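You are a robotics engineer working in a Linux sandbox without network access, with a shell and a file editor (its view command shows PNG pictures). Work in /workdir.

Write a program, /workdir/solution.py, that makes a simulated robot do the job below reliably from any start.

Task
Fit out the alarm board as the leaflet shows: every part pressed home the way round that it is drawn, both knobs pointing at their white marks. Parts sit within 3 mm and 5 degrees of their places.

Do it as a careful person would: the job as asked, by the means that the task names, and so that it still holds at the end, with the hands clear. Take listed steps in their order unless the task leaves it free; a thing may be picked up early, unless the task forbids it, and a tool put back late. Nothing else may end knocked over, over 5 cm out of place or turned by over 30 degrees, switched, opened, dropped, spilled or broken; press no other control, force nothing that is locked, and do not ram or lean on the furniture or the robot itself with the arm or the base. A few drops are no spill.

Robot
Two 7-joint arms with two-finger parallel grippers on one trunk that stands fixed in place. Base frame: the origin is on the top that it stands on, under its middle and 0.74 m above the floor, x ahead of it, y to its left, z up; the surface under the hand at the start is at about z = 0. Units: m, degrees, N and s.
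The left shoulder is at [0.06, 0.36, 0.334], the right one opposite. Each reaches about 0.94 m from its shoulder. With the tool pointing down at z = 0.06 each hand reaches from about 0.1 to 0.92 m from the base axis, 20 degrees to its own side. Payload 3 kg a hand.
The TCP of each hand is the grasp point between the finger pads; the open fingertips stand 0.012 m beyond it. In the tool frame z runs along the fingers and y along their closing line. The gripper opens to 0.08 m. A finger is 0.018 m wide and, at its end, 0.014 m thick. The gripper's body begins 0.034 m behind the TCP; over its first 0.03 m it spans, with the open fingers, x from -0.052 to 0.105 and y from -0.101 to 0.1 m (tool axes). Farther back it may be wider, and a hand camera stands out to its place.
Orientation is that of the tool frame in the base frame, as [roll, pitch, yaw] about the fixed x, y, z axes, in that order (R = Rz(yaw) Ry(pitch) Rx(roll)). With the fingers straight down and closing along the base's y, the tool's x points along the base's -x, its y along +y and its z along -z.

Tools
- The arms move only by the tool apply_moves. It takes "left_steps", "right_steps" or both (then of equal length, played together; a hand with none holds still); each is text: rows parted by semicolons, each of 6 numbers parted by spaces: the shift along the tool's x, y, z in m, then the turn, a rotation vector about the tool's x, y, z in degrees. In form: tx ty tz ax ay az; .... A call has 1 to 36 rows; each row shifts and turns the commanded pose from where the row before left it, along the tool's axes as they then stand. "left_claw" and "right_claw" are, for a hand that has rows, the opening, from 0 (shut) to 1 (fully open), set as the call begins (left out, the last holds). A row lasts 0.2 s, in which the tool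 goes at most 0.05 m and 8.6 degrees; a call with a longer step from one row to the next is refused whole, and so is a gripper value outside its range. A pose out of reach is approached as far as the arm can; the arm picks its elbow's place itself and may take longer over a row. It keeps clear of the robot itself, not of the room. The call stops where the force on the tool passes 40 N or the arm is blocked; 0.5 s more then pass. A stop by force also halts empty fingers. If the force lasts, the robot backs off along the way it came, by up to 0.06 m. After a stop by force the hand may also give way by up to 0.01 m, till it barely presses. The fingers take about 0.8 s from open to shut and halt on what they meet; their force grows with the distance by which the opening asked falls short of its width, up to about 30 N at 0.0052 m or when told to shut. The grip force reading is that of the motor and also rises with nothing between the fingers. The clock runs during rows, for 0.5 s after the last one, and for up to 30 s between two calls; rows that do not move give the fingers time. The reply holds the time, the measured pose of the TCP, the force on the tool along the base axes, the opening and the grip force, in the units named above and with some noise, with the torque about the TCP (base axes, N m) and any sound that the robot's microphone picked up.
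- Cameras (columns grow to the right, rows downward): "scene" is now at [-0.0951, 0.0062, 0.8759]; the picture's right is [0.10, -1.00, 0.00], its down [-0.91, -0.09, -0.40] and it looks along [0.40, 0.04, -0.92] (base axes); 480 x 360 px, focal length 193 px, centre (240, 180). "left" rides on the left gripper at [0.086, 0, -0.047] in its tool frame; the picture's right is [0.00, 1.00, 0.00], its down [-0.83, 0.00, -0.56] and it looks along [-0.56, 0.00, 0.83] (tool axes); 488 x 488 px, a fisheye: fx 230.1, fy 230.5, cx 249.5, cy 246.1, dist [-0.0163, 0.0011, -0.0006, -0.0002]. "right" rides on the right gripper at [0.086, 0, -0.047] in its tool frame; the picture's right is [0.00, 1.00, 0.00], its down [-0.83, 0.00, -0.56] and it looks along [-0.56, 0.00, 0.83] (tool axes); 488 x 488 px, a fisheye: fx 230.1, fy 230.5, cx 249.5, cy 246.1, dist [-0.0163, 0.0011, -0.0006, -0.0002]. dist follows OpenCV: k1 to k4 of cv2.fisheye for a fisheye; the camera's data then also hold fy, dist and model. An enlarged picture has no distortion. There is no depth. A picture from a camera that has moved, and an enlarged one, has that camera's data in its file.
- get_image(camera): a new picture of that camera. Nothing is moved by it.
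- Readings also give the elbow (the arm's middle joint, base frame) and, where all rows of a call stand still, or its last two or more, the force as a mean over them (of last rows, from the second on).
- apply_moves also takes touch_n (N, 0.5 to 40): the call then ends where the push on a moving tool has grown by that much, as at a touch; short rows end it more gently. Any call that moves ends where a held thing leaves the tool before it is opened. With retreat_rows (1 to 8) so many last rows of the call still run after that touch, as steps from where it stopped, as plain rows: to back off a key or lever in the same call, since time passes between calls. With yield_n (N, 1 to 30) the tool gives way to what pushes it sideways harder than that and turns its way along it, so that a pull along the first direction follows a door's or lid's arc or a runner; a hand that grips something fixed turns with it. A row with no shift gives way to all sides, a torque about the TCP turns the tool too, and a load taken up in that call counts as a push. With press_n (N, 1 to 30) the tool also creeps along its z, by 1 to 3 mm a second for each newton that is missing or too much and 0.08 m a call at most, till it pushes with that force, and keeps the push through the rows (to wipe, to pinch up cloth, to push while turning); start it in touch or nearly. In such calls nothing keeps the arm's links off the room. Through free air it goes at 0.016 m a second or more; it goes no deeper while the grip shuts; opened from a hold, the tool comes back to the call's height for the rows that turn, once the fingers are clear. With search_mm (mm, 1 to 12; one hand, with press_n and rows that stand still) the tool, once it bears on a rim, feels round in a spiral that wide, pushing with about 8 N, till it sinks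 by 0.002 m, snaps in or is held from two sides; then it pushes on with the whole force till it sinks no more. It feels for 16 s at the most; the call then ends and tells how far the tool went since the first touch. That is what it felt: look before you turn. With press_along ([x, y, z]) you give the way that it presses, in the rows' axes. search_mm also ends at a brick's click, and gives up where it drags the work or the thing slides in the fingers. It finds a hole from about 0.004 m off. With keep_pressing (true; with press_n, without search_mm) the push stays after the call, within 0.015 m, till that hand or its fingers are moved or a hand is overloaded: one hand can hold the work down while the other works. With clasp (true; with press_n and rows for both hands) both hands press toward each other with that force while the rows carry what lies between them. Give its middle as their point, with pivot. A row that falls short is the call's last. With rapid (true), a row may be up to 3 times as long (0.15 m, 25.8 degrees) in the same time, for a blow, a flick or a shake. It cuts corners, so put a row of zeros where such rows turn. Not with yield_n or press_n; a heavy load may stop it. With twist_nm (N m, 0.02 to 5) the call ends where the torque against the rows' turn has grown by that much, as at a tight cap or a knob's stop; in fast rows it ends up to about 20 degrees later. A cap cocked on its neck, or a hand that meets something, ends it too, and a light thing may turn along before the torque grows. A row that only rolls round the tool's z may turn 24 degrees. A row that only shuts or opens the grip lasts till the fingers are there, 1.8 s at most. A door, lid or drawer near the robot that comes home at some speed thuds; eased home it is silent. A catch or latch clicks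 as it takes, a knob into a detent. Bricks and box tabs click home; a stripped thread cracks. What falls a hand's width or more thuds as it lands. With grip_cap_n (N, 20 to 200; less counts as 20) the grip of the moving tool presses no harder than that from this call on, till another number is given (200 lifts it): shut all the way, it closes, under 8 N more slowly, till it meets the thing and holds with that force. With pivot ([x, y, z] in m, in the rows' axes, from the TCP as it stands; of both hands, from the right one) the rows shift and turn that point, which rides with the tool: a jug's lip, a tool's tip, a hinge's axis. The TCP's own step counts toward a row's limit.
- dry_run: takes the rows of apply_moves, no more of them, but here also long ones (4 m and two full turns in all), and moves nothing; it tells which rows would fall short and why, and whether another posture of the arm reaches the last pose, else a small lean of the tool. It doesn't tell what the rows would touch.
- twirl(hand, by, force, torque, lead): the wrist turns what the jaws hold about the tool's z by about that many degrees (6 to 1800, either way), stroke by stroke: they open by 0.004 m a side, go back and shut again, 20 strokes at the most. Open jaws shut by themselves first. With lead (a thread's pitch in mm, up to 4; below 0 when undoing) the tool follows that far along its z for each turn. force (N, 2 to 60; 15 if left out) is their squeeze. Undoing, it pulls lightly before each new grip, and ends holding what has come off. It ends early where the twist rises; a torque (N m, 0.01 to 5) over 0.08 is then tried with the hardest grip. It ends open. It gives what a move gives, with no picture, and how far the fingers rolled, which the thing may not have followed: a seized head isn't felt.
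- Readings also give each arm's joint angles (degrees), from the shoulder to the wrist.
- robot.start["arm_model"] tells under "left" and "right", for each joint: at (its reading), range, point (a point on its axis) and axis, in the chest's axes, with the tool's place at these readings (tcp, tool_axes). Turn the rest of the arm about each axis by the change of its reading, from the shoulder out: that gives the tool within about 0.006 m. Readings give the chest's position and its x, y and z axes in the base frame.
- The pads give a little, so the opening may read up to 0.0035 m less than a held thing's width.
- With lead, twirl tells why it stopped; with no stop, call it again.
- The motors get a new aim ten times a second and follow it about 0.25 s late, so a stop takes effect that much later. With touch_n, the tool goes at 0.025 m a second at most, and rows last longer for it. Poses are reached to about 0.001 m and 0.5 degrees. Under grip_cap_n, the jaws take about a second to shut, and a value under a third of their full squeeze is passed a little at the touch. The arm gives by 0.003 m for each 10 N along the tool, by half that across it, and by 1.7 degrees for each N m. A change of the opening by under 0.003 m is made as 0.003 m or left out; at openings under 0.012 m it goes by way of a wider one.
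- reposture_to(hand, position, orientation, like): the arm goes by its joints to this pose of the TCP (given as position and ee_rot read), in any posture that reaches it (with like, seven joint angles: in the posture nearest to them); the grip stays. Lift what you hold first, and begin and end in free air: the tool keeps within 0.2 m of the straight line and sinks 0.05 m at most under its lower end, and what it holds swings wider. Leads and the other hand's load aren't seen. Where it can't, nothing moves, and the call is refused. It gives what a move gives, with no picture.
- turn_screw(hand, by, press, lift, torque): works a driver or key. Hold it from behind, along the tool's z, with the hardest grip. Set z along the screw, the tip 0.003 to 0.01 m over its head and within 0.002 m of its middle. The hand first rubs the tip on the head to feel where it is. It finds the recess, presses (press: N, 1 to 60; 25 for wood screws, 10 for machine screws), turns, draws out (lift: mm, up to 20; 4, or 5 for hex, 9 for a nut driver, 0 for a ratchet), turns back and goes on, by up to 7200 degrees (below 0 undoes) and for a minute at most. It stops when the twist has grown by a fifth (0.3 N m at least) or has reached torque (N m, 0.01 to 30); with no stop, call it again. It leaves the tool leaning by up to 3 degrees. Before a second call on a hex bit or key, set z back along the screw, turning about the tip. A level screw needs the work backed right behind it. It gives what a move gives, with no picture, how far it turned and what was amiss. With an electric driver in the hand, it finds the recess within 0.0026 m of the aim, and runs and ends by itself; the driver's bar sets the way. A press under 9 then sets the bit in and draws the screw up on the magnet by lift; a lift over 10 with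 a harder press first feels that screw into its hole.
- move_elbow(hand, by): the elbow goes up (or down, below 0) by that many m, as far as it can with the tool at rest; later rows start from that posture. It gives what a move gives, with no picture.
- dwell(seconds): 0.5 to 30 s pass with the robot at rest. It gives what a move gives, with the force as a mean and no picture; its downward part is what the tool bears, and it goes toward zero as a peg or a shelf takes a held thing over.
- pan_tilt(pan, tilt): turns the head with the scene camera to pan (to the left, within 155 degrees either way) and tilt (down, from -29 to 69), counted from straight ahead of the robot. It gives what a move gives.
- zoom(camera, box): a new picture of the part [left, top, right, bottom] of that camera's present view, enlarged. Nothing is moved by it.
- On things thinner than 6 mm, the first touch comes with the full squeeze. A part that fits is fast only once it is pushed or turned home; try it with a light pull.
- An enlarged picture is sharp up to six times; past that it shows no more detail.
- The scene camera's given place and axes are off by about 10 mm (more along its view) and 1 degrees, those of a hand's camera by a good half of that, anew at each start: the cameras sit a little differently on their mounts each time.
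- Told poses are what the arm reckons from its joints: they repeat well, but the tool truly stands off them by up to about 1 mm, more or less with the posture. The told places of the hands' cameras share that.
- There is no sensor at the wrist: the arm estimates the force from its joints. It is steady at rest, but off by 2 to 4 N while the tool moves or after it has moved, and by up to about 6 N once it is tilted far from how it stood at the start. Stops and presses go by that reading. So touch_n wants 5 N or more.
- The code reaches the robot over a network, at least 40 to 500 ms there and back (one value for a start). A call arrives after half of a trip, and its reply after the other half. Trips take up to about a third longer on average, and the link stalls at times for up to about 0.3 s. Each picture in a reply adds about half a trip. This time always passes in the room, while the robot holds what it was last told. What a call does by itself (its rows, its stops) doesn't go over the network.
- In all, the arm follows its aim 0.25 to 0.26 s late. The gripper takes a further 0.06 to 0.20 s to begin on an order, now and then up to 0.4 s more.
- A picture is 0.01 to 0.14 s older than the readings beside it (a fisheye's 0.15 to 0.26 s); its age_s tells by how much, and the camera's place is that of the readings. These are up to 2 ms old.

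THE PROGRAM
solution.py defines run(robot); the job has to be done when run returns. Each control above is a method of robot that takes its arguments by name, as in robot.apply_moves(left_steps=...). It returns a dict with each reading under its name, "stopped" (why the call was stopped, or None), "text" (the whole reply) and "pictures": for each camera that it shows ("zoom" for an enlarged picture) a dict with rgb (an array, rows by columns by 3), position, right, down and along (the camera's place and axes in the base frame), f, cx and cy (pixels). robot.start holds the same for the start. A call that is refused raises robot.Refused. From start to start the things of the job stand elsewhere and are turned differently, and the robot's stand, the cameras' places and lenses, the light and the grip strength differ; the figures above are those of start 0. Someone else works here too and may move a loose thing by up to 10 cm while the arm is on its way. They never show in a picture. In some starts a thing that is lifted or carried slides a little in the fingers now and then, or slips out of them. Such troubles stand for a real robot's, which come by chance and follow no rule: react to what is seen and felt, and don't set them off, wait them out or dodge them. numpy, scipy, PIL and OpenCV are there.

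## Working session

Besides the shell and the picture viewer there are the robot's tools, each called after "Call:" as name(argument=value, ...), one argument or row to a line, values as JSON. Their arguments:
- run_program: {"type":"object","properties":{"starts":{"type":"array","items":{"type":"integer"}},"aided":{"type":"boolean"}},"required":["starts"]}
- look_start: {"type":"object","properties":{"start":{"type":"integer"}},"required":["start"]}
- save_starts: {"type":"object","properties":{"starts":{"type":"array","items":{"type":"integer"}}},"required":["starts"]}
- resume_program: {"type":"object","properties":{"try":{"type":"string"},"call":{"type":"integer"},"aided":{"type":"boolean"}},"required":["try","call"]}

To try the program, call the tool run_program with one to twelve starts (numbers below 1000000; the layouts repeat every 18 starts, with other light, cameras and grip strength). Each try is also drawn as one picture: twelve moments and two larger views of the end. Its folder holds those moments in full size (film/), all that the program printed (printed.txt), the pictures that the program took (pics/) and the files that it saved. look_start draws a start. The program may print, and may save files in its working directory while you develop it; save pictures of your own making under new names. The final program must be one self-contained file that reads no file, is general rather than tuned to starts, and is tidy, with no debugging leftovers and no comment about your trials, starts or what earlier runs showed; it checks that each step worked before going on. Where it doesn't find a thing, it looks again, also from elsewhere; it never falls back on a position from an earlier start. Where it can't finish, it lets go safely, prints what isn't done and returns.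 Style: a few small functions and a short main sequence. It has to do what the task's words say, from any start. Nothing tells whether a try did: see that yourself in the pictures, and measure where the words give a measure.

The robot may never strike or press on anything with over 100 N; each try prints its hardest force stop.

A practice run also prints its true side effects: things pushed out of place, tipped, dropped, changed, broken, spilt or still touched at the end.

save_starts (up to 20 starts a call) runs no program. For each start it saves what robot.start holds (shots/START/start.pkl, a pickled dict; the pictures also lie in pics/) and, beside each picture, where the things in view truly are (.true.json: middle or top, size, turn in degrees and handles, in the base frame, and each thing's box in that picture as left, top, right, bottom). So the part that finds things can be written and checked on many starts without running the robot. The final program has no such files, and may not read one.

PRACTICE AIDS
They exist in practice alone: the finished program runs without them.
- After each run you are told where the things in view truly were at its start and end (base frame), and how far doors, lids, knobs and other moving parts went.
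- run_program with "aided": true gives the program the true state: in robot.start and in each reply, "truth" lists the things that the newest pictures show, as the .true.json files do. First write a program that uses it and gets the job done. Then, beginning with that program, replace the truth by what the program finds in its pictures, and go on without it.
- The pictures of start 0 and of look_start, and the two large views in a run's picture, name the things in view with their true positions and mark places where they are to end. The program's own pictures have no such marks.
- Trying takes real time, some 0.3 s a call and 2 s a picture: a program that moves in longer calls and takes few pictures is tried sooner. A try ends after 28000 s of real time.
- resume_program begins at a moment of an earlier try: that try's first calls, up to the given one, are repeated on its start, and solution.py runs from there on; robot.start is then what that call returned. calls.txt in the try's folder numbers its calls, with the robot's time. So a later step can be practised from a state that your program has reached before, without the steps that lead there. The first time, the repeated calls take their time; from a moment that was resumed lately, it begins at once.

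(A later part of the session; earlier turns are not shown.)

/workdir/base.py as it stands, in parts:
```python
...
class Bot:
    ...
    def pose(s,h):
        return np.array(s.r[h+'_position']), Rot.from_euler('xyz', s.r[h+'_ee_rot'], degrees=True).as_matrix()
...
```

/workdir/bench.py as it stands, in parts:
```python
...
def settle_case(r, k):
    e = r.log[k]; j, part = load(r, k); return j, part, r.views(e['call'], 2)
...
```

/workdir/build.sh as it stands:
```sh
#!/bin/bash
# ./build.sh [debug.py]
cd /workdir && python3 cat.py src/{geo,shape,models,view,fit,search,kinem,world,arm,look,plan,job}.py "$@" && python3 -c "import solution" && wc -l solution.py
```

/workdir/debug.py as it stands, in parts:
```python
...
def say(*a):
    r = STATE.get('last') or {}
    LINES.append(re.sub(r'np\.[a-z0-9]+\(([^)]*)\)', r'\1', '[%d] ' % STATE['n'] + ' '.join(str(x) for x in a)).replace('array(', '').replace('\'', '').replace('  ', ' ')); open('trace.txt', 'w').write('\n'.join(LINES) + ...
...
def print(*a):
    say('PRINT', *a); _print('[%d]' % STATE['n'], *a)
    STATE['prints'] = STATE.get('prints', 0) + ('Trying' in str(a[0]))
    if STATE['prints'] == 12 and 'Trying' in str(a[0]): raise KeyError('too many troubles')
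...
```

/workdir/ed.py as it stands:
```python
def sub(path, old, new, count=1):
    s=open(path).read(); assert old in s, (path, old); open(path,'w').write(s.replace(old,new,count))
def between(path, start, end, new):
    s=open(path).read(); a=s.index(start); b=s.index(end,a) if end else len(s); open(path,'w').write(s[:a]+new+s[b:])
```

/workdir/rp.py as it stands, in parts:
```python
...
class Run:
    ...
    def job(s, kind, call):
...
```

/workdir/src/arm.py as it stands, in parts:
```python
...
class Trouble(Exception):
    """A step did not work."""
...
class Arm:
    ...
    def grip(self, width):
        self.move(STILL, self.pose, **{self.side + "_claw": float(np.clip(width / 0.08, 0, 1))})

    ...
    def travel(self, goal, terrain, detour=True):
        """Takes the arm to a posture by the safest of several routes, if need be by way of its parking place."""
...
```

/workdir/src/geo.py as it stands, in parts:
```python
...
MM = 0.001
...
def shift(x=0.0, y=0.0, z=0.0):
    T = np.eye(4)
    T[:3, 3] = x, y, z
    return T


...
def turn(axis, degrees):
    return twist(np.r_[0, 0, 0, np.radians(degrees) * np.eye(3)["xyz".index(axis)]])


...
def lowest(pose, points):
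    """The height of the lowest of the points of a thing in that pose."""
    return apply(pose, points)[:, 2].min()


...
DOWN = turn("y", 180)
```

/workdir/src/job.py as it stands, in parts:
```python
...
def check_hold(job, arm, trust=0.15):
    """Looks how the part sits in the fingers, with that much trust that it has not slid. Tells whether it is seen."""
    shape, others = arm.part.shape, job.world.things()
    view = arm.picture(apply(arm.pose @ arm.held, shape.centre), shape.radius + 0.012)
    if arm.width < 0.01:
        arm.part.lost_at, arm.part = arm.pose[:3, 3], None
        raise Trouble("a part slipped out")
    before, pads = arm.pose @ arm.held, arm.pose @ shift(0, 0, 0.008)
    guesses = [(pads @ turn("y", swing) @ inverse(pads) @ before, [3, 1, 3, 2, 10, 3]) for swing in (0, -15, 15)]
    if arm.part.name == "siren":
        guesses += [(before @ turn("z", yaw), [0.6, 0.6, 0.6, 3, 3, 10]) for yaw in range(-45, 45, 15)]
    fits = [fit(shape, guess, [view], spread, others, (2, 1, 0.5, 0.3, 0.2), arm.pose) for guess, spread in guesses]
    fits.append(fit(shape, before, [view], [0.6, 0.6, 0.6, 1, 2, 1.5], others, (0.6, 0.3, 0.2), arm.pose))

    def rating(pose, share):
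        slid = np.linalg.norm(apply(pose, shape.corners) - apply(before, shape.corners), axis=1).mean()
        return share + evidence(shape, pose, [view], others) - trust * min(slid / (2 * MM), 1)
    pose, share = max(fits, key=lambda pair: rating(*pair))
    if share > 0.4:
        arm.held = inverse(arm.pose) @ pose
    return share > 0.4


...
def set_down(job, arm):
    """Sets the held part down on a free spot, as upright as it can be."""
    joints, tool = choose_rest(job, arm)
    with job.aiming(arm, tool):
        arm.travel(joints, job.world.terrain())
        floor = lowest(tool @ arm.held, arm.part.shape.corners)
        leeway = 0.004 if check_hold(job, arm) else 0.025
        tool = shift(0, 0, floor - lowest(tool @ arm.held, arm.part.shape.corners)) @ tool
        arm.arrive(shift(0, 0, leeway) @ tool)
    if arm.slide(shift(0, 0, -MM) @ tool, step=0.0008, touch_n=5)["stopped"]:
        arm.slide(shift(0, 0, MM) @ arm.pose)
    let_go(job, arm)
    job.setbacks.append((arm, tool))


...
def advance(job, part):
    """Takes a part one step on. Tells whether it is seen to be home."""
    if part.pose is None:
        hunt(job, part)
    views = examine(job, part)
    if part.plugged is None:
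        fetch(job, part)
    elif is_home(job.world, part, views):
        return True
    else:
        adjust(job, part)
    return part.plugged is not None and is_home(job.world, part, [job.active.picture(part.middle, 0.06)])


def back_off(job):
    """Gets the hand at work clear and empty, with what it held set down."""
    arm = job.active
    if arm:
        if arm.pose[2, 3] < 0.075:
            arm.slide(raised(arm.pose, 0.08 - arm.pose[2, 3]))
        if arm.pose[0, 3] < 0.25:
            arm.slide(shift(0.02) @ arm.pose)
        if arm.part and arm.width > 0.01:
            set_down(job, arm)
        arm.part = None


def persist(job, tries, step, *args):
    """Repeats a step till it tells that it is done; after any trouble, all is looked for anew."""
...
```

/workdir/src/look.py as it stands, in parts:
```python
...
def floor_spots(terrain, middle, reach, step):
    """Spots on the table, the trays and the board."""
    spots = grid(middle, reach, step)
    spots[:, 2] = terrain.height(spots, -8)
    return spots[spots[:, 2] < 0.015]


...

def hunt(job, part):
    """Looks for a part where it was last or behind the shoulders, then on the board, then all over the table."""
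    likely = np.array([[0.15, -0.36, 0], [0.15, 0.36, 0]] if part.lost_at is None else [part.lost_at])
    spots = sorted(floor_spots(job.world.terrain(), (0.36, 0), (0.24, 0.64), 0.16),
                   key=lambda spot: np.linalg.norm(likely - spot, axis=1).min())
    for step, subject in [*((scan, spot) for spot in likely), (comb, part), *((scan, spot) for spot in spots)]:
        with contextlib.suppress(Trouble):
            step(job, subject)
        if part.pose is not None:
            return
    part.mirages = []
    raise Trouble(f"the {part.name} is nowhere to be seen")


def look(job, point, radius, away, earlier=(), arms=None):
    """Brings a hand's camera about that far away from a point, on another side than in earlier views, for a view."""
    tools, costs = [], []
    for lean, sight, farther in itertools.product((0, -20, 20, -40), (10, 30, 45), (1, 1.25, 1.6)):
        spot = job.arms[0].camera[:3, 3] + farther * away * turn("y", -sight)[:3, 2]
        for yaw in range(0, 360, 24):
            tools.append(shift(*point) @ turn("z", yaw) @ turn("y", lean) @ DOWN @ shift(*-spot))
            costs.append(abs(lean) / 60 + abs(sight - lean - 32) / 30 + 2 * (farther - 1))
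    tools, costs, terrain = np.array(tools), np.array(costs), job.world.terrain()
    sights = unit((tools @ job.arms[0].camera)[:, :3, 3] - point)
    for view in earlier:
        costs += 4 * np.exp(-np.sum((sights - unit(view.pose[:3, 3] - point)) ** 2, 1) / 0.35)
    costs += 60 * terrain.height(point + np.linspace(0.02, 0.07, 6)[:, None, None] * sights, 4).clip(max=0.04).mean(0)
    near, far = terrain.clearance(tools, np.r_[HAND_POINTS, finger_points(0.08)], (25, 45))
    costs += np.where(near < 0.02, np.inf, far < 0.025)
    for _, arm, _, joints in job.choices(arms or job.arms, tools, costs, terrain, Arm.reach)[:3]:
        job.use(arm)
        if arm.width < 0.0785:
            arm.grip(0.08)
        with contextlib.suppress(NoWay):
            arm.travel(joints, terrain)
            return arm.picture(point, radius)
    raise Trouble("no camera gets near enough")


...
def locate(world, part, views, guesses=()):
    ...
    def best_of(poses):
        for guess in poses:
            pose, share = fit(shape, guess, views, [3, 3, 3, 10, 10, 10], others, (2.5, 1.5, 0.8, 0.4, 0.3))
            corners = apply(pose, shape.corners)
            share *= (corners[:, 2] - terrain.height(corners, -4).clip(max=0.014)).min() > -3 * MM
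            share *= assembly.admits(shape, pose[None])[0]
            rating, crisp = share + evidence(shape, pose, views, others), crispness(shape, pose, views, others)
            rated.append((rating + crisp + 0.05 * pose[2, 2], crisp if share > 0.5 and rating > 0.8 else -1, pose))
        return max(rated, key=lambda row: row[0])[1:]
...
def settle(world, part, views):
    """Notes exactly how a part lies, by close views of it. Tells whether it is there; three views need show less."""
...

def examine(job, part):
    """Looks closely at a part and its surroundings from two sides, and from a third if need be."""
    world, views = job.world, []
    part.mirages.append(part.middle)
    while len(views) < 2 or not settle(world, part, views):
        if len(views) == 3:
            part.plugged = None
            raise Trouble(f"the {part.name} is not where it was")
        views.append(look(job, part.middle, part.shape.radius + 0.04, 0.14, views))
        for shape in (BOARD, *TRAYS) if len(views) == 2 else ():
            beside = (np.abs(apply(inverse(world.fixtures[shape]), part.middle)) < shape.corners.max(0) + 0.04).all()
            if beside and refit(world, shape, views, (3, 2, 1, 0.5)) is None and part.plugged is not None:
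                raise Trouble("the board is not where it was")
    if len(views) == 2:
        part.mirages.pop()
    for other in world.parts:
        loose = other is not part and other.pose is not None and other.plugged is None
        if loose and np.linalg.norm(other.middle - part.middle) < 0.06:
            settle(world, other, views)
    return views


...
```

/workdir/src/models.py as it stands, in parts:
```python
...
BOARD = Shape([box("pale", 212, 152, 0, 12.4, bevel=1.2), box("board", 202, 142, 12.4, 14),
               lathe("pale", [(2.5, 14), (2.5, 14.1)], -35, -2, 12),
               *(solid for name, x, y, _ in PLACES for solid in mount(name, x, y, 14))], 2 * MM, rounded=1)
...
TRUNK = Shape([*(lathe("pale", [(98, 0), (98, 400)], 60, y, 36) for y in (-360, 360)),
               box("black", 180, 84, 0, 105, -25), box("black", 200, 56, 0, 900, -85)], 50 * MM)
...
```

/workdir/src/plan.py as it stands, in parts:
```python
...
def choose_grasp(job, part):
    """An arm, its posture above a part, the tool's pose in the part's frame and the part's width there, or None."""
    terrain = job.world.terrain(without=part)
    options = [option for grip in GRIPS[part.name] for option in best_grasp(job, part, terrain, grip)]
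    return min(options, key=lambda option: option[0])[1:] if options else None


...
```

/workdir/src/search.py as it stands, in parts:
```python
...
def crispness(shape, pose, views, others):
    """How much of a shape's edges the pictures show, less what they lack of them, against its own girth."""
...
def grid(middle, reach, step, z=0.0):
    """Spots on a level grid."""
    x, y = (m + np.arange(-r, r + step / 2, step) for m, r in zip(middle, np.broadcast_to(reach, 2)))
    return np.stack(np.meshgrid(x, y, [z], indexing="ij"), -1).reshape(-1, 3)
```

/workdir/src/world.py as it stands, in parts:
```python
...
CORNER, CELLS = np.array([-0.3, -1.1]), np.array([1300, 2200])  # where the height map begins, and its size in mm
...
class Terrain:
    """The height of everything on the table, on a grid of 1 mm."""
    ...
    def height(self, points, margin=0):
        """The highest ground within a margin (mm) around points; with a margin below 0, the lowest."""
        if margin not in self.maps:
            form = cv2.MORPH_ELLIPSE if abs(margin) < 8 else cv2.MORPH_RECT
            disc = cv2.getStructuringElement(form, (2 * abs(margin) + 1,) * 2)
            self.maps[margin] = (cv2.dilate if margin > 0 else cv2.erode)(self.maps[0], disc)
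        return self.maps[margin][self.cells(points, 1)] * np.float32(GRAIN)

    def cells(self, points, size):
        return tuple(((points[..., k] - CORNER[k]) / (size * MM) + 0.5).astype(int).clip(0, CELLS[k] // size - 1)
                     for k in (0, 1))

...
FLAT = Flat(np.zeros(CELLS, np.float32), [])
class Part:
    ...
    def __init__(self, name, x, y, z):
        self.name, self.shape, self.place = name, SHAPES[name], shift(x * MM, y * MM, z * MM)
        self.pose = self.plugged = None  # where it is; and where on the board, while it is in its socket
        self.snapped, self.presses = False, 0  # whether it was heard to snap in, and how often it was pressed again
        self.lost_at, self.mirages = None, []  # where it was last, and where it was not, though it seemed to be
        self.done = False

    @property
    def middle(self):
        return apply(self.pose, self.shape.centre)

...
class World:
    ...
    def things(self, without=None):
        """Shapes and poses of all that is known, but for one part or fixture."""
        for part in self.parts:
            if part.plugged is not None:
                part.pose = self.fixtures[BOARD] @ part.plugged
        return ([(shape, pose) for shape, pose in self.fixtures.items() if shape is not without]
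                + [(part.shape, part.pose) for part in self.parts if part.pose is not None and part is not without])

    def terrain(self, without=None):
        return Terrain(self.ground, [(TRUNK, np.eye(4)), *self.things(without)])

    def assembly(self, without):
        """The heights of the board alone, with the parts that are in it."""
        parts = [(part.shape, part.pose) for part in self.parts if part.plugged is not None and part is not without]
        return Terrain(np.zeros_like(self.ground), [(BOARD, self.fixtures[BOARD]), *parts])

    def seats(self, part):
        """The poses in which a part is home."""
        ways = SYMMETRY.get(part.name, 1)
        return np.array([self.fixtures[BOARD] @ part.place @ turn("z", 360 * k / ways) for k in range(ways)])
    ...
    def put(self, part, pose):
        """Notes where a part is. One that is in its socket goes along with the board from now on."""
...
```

```bash
cd /workdir && python3 - <<'E'
from ed import *
sub('src/world.py', '''        self.lost_at, self.mirages = None, []  # where it was last, and where it was not, though it seemed to be
        self.done = False
''', '''        self.lost_at, self.mirages = None, []  # where it was last, and where it was not, though it seemed to be
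        self.hunts, self.done = 0, False  # how often the whole table was searched for it in vain
''')
sub('src/world.py', '''    def terrain(self, without=None):
        return Terrain(self.ground, [(TRUNK, np.eye(4)), *self.things(without)])
''', '''    def terrain(self, without=None):
        """The heights of everything but one part. A cloth that this part lies on is no higher than its underside."""
        ground = self.ground.copy()
        if without is not None and without.pose is not None:
            reach = without.shape.radius + 0.025
            patch = ground[tuple(map(slice, *(FLAT.cells(without.middle + side, 1) for side in (-reach, reach))))]
            cloth = (patch > 0) & (patch < 1)
            if 2 * cloth.sum() > cloth.size:
                patch[cloth] = patch[cloth].clip(max=max(lowest(without.pose, without.shape.corners), 0) + 2 * MM)
        return Terrain(ground, [(TRUNK, np.eye(4)), *self.things(without)])
''')
sub('src/look.py', '''            share *= (corners[:, 2] - terrain.height(corners, -4).clip(max=0.014)).min() > -3 * MM
''', '''            floor = terrain.height(corners, -4).clip(max=0.014) * (world.ground[terrain.cells(corners, 1)] == 0)
            share *= (corners[:, 2] - floor).min() > -3 * MM
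''')
between('src/look.py', 'def hunt(job, part):', 'def look(job, point', '''def hunt(job, part):
    """Looks for a part where it was last, behind the shoulders, on the board and all over. Gives close views of it."""
    likely = np.array([part.lost_at] * (part.lost_at is not None) + [[0.15, -0.36, 0], [0.15, 0.36, 0]])
    spots = sorted(floor_spots(job.world.terrain(), (0.36, 0), (0.24, 0.64), 0.16),
                   key=lambda spot: np.linalg.norm(likely - spot, axis=1).min())
    steps = [*((scan, spot) for spot in likely), (comb, part), *((scan, spot) for spot in spots)]
    for step, subject in steps if part.hunts < 3 else ():
        with contextlib.suppress(Trouble):
            step(job, subject)
            if part.pose is not None:
                return examine(job, part)
        part.pose = part.plugged = None
    part.mirages, part.hunts = [], part.hunts + 1
    raise Trouble(f"the {part.name} is nowhere to be seen")


''')
sub('src/look.py', '''def examine(job, part):''', '''def way_round(world, part, views):
    """How clearly the best of some views speaks for a part's pose; below 0, for that pose turned half round."""
    shape, others, turned = part.shape, world.things(without=part), part.pose @ turn("z", 180)
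    return max((crispness(shape, part.pose, [view], others) - crispness(shape, turned, [view], others)
                for view in views), key=abs)


def face(job, part, views):
    """Makes sure of the way round of a part that is marked on its front alone, by further views if need be."""
    while abs(way_round(job.world, part, views)) < 0.2 and len(views) < 5:
        views.append(look(job, part.middle, part.shape.radius + 0.04, 0.14, views))
    if way_round(job.world, part, views) < 0:
        job.world.put(part, part.pose @ turn("z", 180))


def examine(job, part):''')
sub('src/look.py', '''        part.mirages.pop()
''', '''        part.mirages.pop()
    if part.name == "terminal block" and part.plugged is None:
        face(job, part, views)
''')
sub('src/job.py', '''    if part.pose is None:
        hunt(job, part)
    views = examine(job, part)
''', '''    views = hunt(job, part) if part.pose is None else examine(job, part)
''')
sub('src/job.py', "leeway = 0.004 if check_hold(job, arm) else 0.025", "leeway = 0.004 if check_hold(job, arm) and not job.unsure else 0.025")
sub('src/job.py', '''        arm.part.lost_at, arm.part = arm.pose[:3, 3], None
        raise Trouble("a part slipped out")''', '''        raise Trouble("a part slipped out")''')
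sub('src/job.py', '''    if arm:
        if arm.pose[2, 3] < 0.075:''', '''    if arm:
        if arm.part:
            arm.part.lost_at = arm.pose[:3, 3]
            arm.grip(0)
        if arm.pose[2, 3] < 0.075:''')
E
cat > exp10.py <<'E'
# ---- experiment: let parts fall on a cloth once; first look at the terminal block from its narrow sides
RNG = []; DROPPED = {}
_insert = insert
def insert(job, arm, joints, number):
    part, w = arm.part, job.world
    if not RNG: RNG.append(np.random.default_rng(int(abs(job.robot.start['left_position'][0]) * 1e6) + int(abs(w.fixtures[BOARD][0, 3]) * 1e5)))
    rng = RNG[0]
    if id(part) not in DROPPED and (rng.random() < 0.4 or part.name == 'terminal block') and len([v for v in DROPPED.values() if v]) < 3:
        ter = w.terrain(); spots = grid((0.38, 0), (0.16, 0.7), 0.01); h = ter.height(spots, -12)
        spots = spots[(h > 0.012) & (h < 0.036) & (w.ground[ter.cells(spots, 1)] > 0) & (np.abs(spots[:, 1]) < 0.6) & (ter.height(spots, 130) < 1)]
        spots = spots[spots[:, 1] * (1 if arm.side == 'left' else -1) > 0] if part.name != 'terminal block' else spots
        for _ in range(60 if len(spots) else 0):
            xy = spots[rng.integers(len(spots))]
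            tool = shift(*xy[:2], 0.055) @ turn('z', rng.uniform(-180, 180)) @ DOWN
            c, q = arm.reach(tool, ter)
            if c < 2.5:
                arm.travel(q, ter); arm.grip(arm.width + 0.012); DROPPED[id(part)] = True
                say('DROPPED', part.name, xy * 1e3); STATE['prints'] = 0
                raise Trouble('let fall on purpose')
    DROPPED.setdefault(id(part), False)
    return _insert(job, arm, joints, number)
_face = face
def face(job, part, views):
    say('face before', len(views), '%.2f' % way_round(job.world, part, views)); _face(job, part, views); say('face after', len(views), '%.2f' % way_round(job.world, part, views))
def fit_out(job):
    for part in job.world.parts:
        if not part.name.startswith(('display', 'smoke', 'red')) and part is not job.world.parts[9]:
            part.done = part.done or persist(job, 6, advance, part)
def inspect(job): raise KeyError('end of experiment')
E
awk 'length>120' src/*.py; ./build.sh debug.py exp10.py; grep -n "FLAT" src/world.py
```

```text
2052 solution.py
93:FLAT = Flat(np.zeros(CELLS, np.float32), [])
142:            patch = ground[tuple(map(slice, *(FLAT.cells(without.middle + side, 1) for side in (-reach, reach))))]
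```

```bash
cd /workdir && grep -n "terrain(without" src/*.py | cut -c1-150 && python3 - <<'E'
from ed import *
between('exp10.py', 'def face(job, part, views):', 'def fit_out', '''def face(job, part, views):
    import types
    if part.pose[2, 2] > 0.9:
        fakes = [types.SimpleNamespace(pose=shift(*(part.middle + part.pose[:3, :3] @ [a, 0, 1]))) for a in (-1, -.6, -.6, -.3, .3, .6, .6, 1)]
        views[:] = [look(job, part.middle, part.shape.radius + 0.04, 0.14, fakes)]
        views.append(look(job, part.middle, part.shape.radius + 0.04, 0.14, fakes + views))
        job.world.put(part, part.pose @ turn('z', 180))
    say('face before', len(views), '%.2f' % way_round(job.world, part, views)); _face(job, part, views); say('face after', len(views), '%.2f' % way_round(job.world, part, views))
''')
E
./build.sh debug.py exp10.py && python3 - <<'E'
from bench import *
r=Run('031_start240')
k=[k for k,e in enumerate(r.log) if e['kind']=='settle' and e['part']==7][0]
j,part,views=settle_case(r,k); print(settle(j.world,part,views), way_round(j.world,part,views))
w=j.world; idx=np.argwhere((w.ground>0.02)&(w.ground<0.034)); print(len(idx))
if len(idx):
    c=CORNER+idx[len(idx)//2]*MM; part.pose=shift(*c,0.008); t=w.terrain(without=part); print(c, t.height(part.middle[None],20), w.terrain().height(part.middle[None],20)); print(choose_grasp(j,part))
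part.pose=None; w.terrain(without=part)
E
```

```text
src/look.py:221:    terrain, assembly, rated = world.terrain(without=part), world.assembly(without=part), []
src/plan.py:83:    terrain = job.world.terrain(without=part)
src/plan.py:114:    terrain, (tools, widths, costs) = job.world.terrain(without=part), pinches(part)
src/plan.py:176:    terrain, points = job.world.terrain(without=part), apply(part.pose, part.shape.edges[:, 0])
2058 solution.py
True 0.3325409378356836
42556
[ 0.4 -0.5] [0.] [0.]
(<arm.Arm object at 0x7f205d9e0690>, array([-0.5, -0. ,  0.1,  2.9,  0.3,  0.3,  1. ]), array([[ 0. ,  1. ,  0. , -0. ],
       [ 1. , -0. ,  0.1, -0. ],
       [ 0.1,  0. , -1. ,  0. ],
       [ 0. ,  0. ,  0. ,  1. ]]), 0.016)
```

Call:
run_program(
  starts=[319,323,326,329,322],
  aided=true,
)

```text
start 319: the program ran to its end; ended at 3182 s after 1747 calls; force stops 0; side effects: none; picture: runs/033_start319/film.png
truly, at the start (base frame, m): alarm board middle [0.387, 0.042, 0.016], turned 89.0 degrees; memory chip middle [0.46, 0.303, 0.011], turned 60.0 degrees; controller module middle [0.293, 0.218, 0.013], turned -122.0 degrees; blue relay middle [0.385, 0.321, 0.014], turned 156.0 degrees; round siren middle [0.396, -0.099, 0.012], turned 83.0 degrees; display module middle [0.424, 0.21, 0.014], turned -143.0 degrees; motion sensor middle [0.369, -0.224, 0.019], turned 80.0 degrees; smoke sensor middle [0.381, -0.158, 0.017], turned 38.0 degrees; green terminal block middle [0.301, -0.215, 0.013], turned 155.0 degrees; pointer knob middle [0.248, 0.326, 0.013], turned -30.0 degrees; pointer knob middle [0.24, 0.274, 0.013], turned -50.0 degrees; yellow key top middle [0.285, -0.285, 0.011], turned -90.0 degrees; alarm leaflet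 middle [0.615, 0.039, 0.133], turned -93.0 degrees; grey parts tray middle [0.355, -0.23, 0.007], turned -90.0 degrees; beige parts tray middle [0.355, 0.29, 0.007], turned -90.0 degrees; yellow duster middle [0.328, -0.493, 0.016], its own corners [[0.415, -0.451, 0.001], [0.434, -0.531, 0.013], [0.223, -0.504, 0.001], [0.283, -0.421, 0.002]], 30% lying open
truly, at the end (base frame, m): alarm board middle [0.385, 0.041, 0.016], turned 88.0 degrees; memory chip middle [0.386, 0.029, 0.022], turned 88.0 degrees; controller module middle [0.385, -0.027, 0.023], turned 89.0 degrees; blue relay middle [0.387, 0.074, 0.027], turned -92.0 degrees; round siren middle [0.389, 0.115, 0.027], turned -2.0 degrees; display module middle [0.424, 0.21, 0.014], turned -143.0 degrees; motion sensor middle [0.339, 0.067, 0.029], turned 89.0 degrees; smoke sensor middle [0.381, -0.158, 0.017], turned 38.0 degrees; green terminal block middle [0.271, 0.002, 0.012], turned 120.0 degrees; pointer knob middle [0.428, -0.038, 0.029], turned 91.0 degrees; pointer knob middle [0.24, 0.274, 0.013], turned -50.0 degrees; red key top middle [0.246, -0.284, 0.011], turned -24.0 degrees; green key top middle [0.432, 0.094, 0.025], turned 89.0 degrees; alarm leaflet middle [0.615, 0.039, 0.133], turned -93.0 degrees; beige parts tray middle [0.355, 0.29, 0.007], turned -90.0 degrees; grey parts tray middle [0.355, -0.23, 0.007], turned -90.0 degrees
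[146] Trying again: the right arm found no way
[205] Trying again: the left arm found no way
[346] Trying again: the right arm found no way
[574] Trying again: the right arm found no way
[643] Trying again: the left arm found no way
[711] Trying again: the right arm found no way
[780] Trying again: the right arm found no way
[849] Trying again: the right arm found no way
[999] Trying again: let fall on purpose
[1215] Trying again: the yellow key is nowhere to be seen
[1427] Trying again: the yellow key is nowhere to be seen
[1640] Trying again: the yellow key is nowhere to be seen
[1653] Trying again: the yellow key is nowhere to be seen
[1663] Trying again: the yellow key is nowhere to be seen
k (most recent call last):
  File "solution.py", line 2013, in run
    try: _run(Spy(robot))
         ~~~~^^^^^^^^^^^^
  File "solution.py", line 1903, in run
    persist(job, 3, inspect)
    ~~~~~~~^^^^^^^^^^^^^^^^^
  File "solution.py", line 1856, in persist
    if step(job, *args):
       ~~~~^^^^^^^^^^^^
  File "solution.py", line 2058, in inspect
    def inspect(job): raise KeyError('end of experiment')
                      ^^^^^^^^^^^^^^^^^^^^^^^^^^^^^^^^^^^
KeyError: 'end of experiment'

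calls 1747 clock 3180.9 real 2179 cpu 540 ['390504']

start 323: the program ran to its end; ended at 2955 s after 1966 calls; force stops 2, the hardest at 40 N; side effects: none; picture: runs/033_start323/film.png
truly, at the start (base frame, m): alarm board middle [0.329, -0.171, 0.016], turned -81.0 degrees; memory chip middle [0.471, 0.163, 0.011], turned 80.0 degrees; controller module middle [0.378, 0.125, 0.013], turned -92.0 degrees; blue relay middle [0.318, -0.002, 0.014], turned 151.0 degrees; round siren middle [0.334, -0.35, 0.017], turned -116.0 degrees; display module middle [0.433, 0.006, 0.014], turned 137.0 degrees; motion sensor middle [0.426, -0.337, 0.019], turned 0.0 degrees; smoke sensor middle [0.332, -0.403, 0.017], turned -63.0 degrees; green terminal block middle [0.406, -0.383, 0.013], turned 95.0 degrees; pointer knob middle [0.204, 0.075, 0.008], turned 82.0 degrees; pointer knob middle [0.283, 0.059, 0.013], turned 66.0 degrees; red key top middle [0.161, -0.503, 0.006], turned -97.0 degrees; yellow key top middle [0.245, -0.511, 0.011], turned 68.0 degrees; green key top middle [0.154, -0.452, 0.006], turned -136.0 degrees; alarm leaflet middle [0.617, -0.104, 0.133], turned -90.0 degrees; grey parts tray middle [0.355, -0.43, 0.007], turned -90.0 degrees
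truly, at the end (base frame, m): alarm board middle [0.33, -0.171, 0.016], turned -81.0 degrees; memory chip middle [0.326, -0.159, 0.022], turned -81.0 degrees; controller module middle [0.316, -0.104, 0.023], turned -80.0 degrees; blue relay middle [0.333, -0.203, 0.027], turned -81.0 degrees; round siren middle [0.34, -0.244, 0.027], turned -81.0 degrees; display module middle [0.433, 0.006, 0.014], turned 137.0 degrees; motion sensor middle [0.379, -0.187, 0.029], turned -80.0 degrees; smoke sensor middle [0.332, -0.403, 0.017], turned -63.0 degrees; green terminal block middle [0.309, 0.12, 0.017], turned 0.0 degrees; pointer knob middle [0.204, 0.075, 0.008], turned 82.0 degrees; pointer knob middle [0.271, -0.101, 0.029], turned -82.0 degrees; red key top middle [0.161, -0.503, 0.006], turned -97.0 degrees; green key top middle [0.293, -0.231, 0.025], turned -80.0 degrees; grey parts tray middle [0.355, -0.43, 0.007], turned -90.0 degrees; alarm leaflet middle [0.617, -0.104, 0.133], turned -90.0 degrees; beige parts tray middle [0.355, 0.09, 0.007], turned -90.0 degrees
[171] Trying again: the left arm found no way
[301] Trying again: let fall on purpose
[464] Trying again: the left hand did not get through
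[635] Trying again: the right arm found no way
[715] Trying again: the left arm found no way
[789] Trying again: the left arm found no way
[865] Trying again: the left arm found no way
[930] Trying again: let fall on purpose
[1048] Trying again: the right hand did not get through
[1140] Trying again: let fall on purpose
[1365] Trying again: the yellow key is nowhere to be seen
[1609] Trying again: the yellow key is nowhere to be seen
[1828] Trying again: the yellow key is nowhere to be seen
k (most recent call last):
  File "solution.py", line 2013, in run
    try: _run(Spy(robot))
         ~~~~^^^^^^^^^^^^
  File "solution.py", line 1903, in run
    persist(job, 3, inspect)
    ~~~~~~~^^^^^^^^^^^^^^^^^
  File "solution.py", line 1856, in persist
    if step(job, *args):
       ~~~~^^^^^^^^^^^^
  File "solution.py", line 2058, in inspect
    def inspect(job): raise KeyError('end of experiment')
                      ^^^^^^^^^^^^^^^^^^^^^^^^^^^^^^^^^^^
KeyError: 'end of experiment'

calls 1966 clock 2955.3 real 2288 cpu 675 ['498696']

start 326: the program ran to its end; ended at 1909 s after 1256 calls; force stops 0; side effects: none; picture: runs/033_start326/film.png
truly, at the start (base frame, m): alarm board middle [0.335, -0.08, 0.016], turned -88.0 degrees; memory chip middle [0.297, 0.149, 0.011], turned -163.0 degrees; controller module middle [0.469, 0.269, 0.013], turned 146.0 degrees; blue relay middle [0.315, 0.07, 0.012], turned -15.0 degrees; round siren middle [0.321, -0.275, 0.017], turned -113.0 degrees; display module middle [0.425, 0.16, 0.014], turned -90.0 degrees; motion sensor middle [0.407, -0.275, 0.019], turned 0.0 degrees; smoke sensor middle [0.425, -0.355, 0.018], turned -90.0 degrees; green terminal block middle [0.407, -0.315, 0.013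], turned -68.0 degrees; yellow key top middle [0.252, -0.367, 0.011], turned -59.0 degrees; green key top middle [0.285, -0.275, 0.011], turned -90.0 degrees; alarm leaflet middle [0.62, -0.063, 0.133], turned -91.0 degrees; grey parts tray middle [0.355, -0.33, 0.007], turned -90.0 degrees; yellow duster middle [0.328, -0.593, 0.016], its own corners [[0.415, -0.551, 0.001], [0.434, -0.631, 0.013], [0.223, -0.604, 0.001], [0.283, -0.521, 0.002]], 30% lying open
truly, at the end (base frame, m): alarm board middle [0.334, -0.081, 0.016], turned -88.0 degrees; memory chip middle [0.331, -0.069, 0.022], turned -89.0 degrees; controller module middle [0.329, -0.013, 0.023], turned -88.0 degrees; blue relay middle [0.333, -0.114, 0.027], turned -88.0 degrees; round siren middle [0.334, -0.155, 0.027], turned -178.0 degrees; display module middle [0.425, 0.16, 0.014], turned -90.0 degrees; motion sensor middle [0.38, -0.103, 0.029], turned -88.0 degrees; smoke sensor middle [0.425, -0.355, 0.018], turned -90.0 degrees; green terminal block middle [0.291, 0.14, 0.017], turned 144.0 degrees; pointer knob middle [0.402, -0.577, 0.026], turned -131.0 degrees; red key top middle [0.177, -0.338, 0.006], turned 76.0 degrees; yellow key top middle [0.288, -0.106, 0.025], turned 2.0 degrees; green key top middle [0.289, -0.136, 0.025], turned -178.0 degrees; grey parts tray middle [0.355, -0.33, 0.007], turned -90.0 degrees; alarm leaflet middle [0.62, -0.063, 0.133], turned -91.0 degrees; beige parts tray middle [0.355, 0.19, 0.007], turned -90.0 degrees
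[125] Trying again: let fall on purpose
[467] Trying again: the left arm found no way
[717] Trying again: the left arm found no way
[789] Trying again: the right arm found no way
[854] Trying again: the right arm found no way
[930] Trying again: the right arm found no way
[1005] Trying again: the right arm found no way
[1072] Trying again: let fall on purpose
k (most recent call last):
  File "solution.py", line 2013, in run
    try: _run(Spy(robot))
         ~~~~^^^^^^^^^^^^
  File "solution.py", line 1903, in run
    persist(job, 3, inspect)
    ~~~~~~~^^^^^^^^^^^^^^^^^
  File "solution.py", line 1856, in persist
    if step(job, *args):
       ~~~~^^^^^^^^^^^^
  File "solution.py", line 2058, in inspect
    def inspect(job): raise KeyError('end of experiment')
                      ^^^^^^^^^^^^^^^^^^^^^^^^^^^^^^^^^^^
KeyError: 'end of experiment'

calls 1256 clock 1908.5 real 1609 cpu 448 ['465364']

start 329: the program ran to its end; ended at 1489 s after 958 calls; force stops 3, the hardest at 40 N; side effects: none; picture: runs/033_start329/film.png
truly, at the start (base frame, m): alarm board middle [0.319, 0.029, 0.016], turned -109.0 degrees; memory chip middle [0.3, 0.346, 0.011], turned -48.0 degrees; controller module middle [0.383, 0.318, 0.013], turned -91.0 degrees; blue relay middle [0.333, 0.205, 0.014], turned 119.0 degrees; round siren middle [0.334, -0.133, 0.017], turned 14.0 degrees; display module middle [0.425, 0.26, 0.014], turned -90.0 degrees; motion sensor middle [0.413, -0.137, 0.019], turned 83.0 degrees; smoke sensor middle [0.399, -0.231, 0.017], turned -172.0 degrees; green terminal block middle [0.351, -0.2, 0.013], turned -36.0 degrees; pointer knob middle [0.228, 0.279, 0.013], turned -82.0 degrees; pointer knob middle [0.191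, 0.196, 0.008], turned -127.0 degrees; green key top middle [0.277, -0.165, 0.011], turned -169.0 degrees; alarm leaflet middle [0.624, 0.07, 0.133], turned -90.0 degrees; grey parts tray middle [0.355, -0.23, 0.007], turned -90.0 degrees; beige parts tray middle [0.355, 0.29, 0.007], turned -90.0 degrees; yellow duster middle [0.328, -0.493, 0.016], its own corners [[0.414, -0.452, 0.001], [0.434, -0.532, 0.013], [0.223, -0.504, 0.001], [0.283, -0.422, 0.002]], 30% lying open
truly, at the end (base frame, m): alarm board middle [0.313, 0.023, 0.016], turned -110.0 degrees; memory chip middle [0.315, 0.035, 0.021], turned -110.0 degrees; controller module middle [0.334, 0.088, 0.023], turned -109.0 degrees; blue relay middle [0.3, -0.007, 0.027], turned -110.0 degrees; round siren middle [0.286, -0.046, 0.027], turned -19.0 degrees; display module middle [0.425, 0.26, 0.014], turned -90.0 degrees; motion sensor middle [0.348, -0.015, 0.029], turned -110.0 degrees; smoke sensor middle [0.399, -0.231, 0.017], turned -172.0 degrees; green terminal block middle [0.409, -0.079, 0.012], turned -97.0 degrees; pointer knob middle [0.296, 0.112, 0.029], turned -107.0 degrees; pointer knob middle [0.191, 0.196, 0.008], turned -127.0 degrees; red key top middle [0.222, -0.367, 0.008], turned 3.0 degrees; yellow key top middle [0.261, 0.016, 0.025], turned 160.0 degrees; green key top middle [0.251, -0.012, 0.025], turned 160.0 degrees; grey parts tray middle [0.355, -0.23, 0.007], turned -90.0 degrees; beige parts tray middle [0.355, 0.29, 0.007], turned -90.0 degrees
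[136] Trying again: the board is not where it was
[292] Trying again: the right arm found no way
[557] Trying again: the right arm found no way
[640] Trying again: the right arm found no way
[718] Trying again: the right hand did not get through
[790] Trying again: the right arm found no way
k (most recent call last):
  File "solution.py", line 2013, in run
    try: _run(Spy(robot))
         ~~~~^^^^^^^^^^^^
  File "solution.py", line 1903, in run
    persist(job, 3, inspect)
    ~~~~~~~^^^^^^^^^^^^^^^^^
  File "solution.py", line 1856, in persist
    if step(job, *args):
       ~~~~^^^^^^^^^^^^
  File "solution.py", line 2058, in inspect
    def inspect(job): raise KeyError('end of experiment')
                      ^^^^^^^^^^^^^^^^^^^^^^^^^^^^^^^^^^^
KeyError: 'end of experiment'

calls 958 clock 1489.0 real 1233 cpu 292 ['457056']

start 322: the program ran to its end; ended at 1566 s after 1045 calls; force stops 1, the hardest at 40 N; side effects: none; picture: runs/033_start322/film.png
truly, at the start (base frame, m): alarm board middle [0.352, 0.152, 0.016], turned -179.0 degrees; memory chip middle [0.467, 0.352, 0.011], turned -2.0 degrees; controller module middle [0.409, 0.313, 0.013], turned -163.0 degrees; blue relay middle [0.4, 0.481, 0.014], turned 150.0 degrees; round siren middle [0.353, -0.056, 0.017], turned 98.0 degrees; display module middle [0.42, 0.396, 0.014], turned -2.0 degrees; motion sensor middle [0.344, 0.017, 0.014], turned 159.0 degrees; smoke sensor middle [0.429, 0.008, 0.012], turned -56.0 degrees; green terminal block middle [0.35, -0.101, 0.013], turned -95.0 degrees; pointer knob middle [0.272, 0.485, 0.013], turned 138.0 degrees; pointer knob middle [0.257, 0.343, 0.013], turned 44.0 degrees; alarm leaflet middle [0.596, 0.122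, 0.133], turned -90.0 degrees; beige parts tray middle [0.355, 0.39, 0.007], turned -90.0 degrees; orange t-shirt middle [0.374, 0.667, 0.007], its own corners (two of the hem, then the upper outer ends) [[0.237, 0.534, 0.011], [0.512, 0.534, 0.011], [0.422, 0.642, 0.005], [0.327, 0.644, 0.005]], the middle of its top edge [0.375, 0.555, 0.006], 44% lying open
truly, at the end (base frame, m): alarm board middle [0.351, 0.151, 0.016], turned 180.0 degrees; memory chip middle [0.363, 0.153, 0.021], turned -179.0 degrees; controller module middle [0.419, 0.152, 0.023], turned 180.0 degrees; blue relay middle [0.318, 0.153, 0.027], turned 180.0 degrees; round siren middle [0.277, 0.153, 0.027], turned 90.0 degrees; display module middle [0.42, 0.396, 0.014], turned -2.0 degrees; motion sensor middle [0.327, 0.105, 0.029], turned 179.0 degrees; smoke sensor middle [0.429, 0.008, 0.012], turned -56.0 degrees; green terminal block middle [0.351, 0.022, 0.012], turned -96.0 degrees; pointer knob middle [0.272, 0.485, 0.013], turned 138.0 degrees; pointer knob middle [0.429, 0.196, 0.029], turned 179.0 degrees; red key top middle [0.14, -0.181, 0.006], turned -132.0 degrees; yellow key top middle [0.327, 0.197, 0.025], turned 90.0 degrees; green key top middle [0.297, 0.197, 0.025], turned -1.0 degrees; beige parts tray middle [0.355, 0.39, 0.007], turned -90.0 degrees; alarm leaflet middle [0.596, 0.122, 0.133], turned -90.0 degrees
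[112] Trying again: the left arm found no way
[378] Trying again: let fall on purpose
[549] Trying again: the right arm found no way
[616] Trying again: the right arm found no way
[690] Trying again: the right arm found no way
[769] Trying again: the right arm found no way
[853] Trying again: the right arm found no way
k (most recent call last):
  File "solution.py", line 2013, in run
    try: _run(Spy(robot))
         ~~~~^^^^^^^^^^^^
  File "solution.py", line 1903, in run
    persist(job, 3, inspect)
    ~~~~~~~^^^^^^^^^^^^^^^^^
  File "solution.py", line 1856, in persist
    if step(job, *args):
       ~~~~^^^^^^^^^^^^
  File "solution.py", line 2058, in inspect
    def inspect(job): raise KeyError('end of experiment')
                      ^^^^^^^^^^^^^^^^^^^^^^^^^^^^^^^^^^^
KeyError: 'end of experiment'

calls 1045 clock 1566.1 real 1323 cpu 338 ['456580']
```

```bash
cd /workdir; rm -rf runs/033*/pics; for s in 319 323 326 329 322; do echo "== $s"; grep -B1 "found no way" runs/033_start$s/trace.txt | grep -v PRINT | grep -v '^--' | cut -d' ' -f2 | sort | uniq -c | tr '\n' ' '; echo; grep -E "face (before|after)" runs/033_start$s/trace.txt | tr '\n' ' ' | sed 's/face //g'; echo; grep -n "DROPPED" runs/033_start$s/trace.txt; done
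```

```text
== 319
      8 choose_seat 
[504] before 2 0.34 [504] after 2 0.34 [549] before 2 0.14 [559] after 4 0.42 [628] before 2 -0.37 [628] after 2 0.37 [689] before 2 -0.36 [689] after 2 0.36 [761] before 2 0.08 [765] after 3 0.38 [831] before 2 -0.30 [831] after 2 0.30 
343:[999] DROPPED yellow key [520. 580.  0.]
== 323
      5 choose_seat 
[549] before 2 0.32 [549] after 2 0.32 [585] before 2 -0.20 [590] after 3 0.41 [622] before 2 -0.41 [622] after 2 0.41 [692] before 2 -0.05 [696] after 3 0.42 [769] before 2 -0.18 [774] after 3 0.41 [844] before 2 -0.33 [844] after 2 0.33 
101:[301] DROPPED relay [340. 250.  0.]
318:[930] DROPPED knob [370. 540.  0.]
395:[1140] DROPPED yellow key [320. 520.  0.]
== 326
      6 choose_seat 
[642] before 2 0.29 [642] after 2 0.29 [697] before 2 0.09 [701] after 3 0.30 [770] before 2 -0.08 [774] after 3 0.42 [840] before 2 -0.32 [840] after 2 0.32 [913] before 2 -0.37 [913] after 2 0.37 [983] before 2 -0.18 [989] after 3 0.42 
29:[125] DROPPED memory chip [ 400. -580.  0.]
337:[1072] DROPPED knob [ 400. -580.  0.]
== 329
      4 choose_seat 
[458] before 2 0.31 [458] after 2 0.31 [485] before 2 0.32 [485] after 2 0.32 [531] before 2 -0.15 [539] after 3 0.42 [616] before 2 0.08 [622] after 3 0.40 [699] before 2 0.11 [709] after 3 0.39 [766] before 2 -0.14 [776] after 3 0.42 
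== 322
      6 choose_seat 
[490] before 2 0.33 [490] after 2 0.33 [528] before 2 -0.28 [528] after 2 0.28 [601] before 2 -0.39 [601] after 2 0.39 [669] before 2 -0.36 [669] after 2 0.36 [742] before 2 -0.17 [748] after 3 0.39 [831] before 2 -0.41 [831] after 2 0.41 
134:[378] DROPPED motion sensor [ 410. -390.  0.]
```

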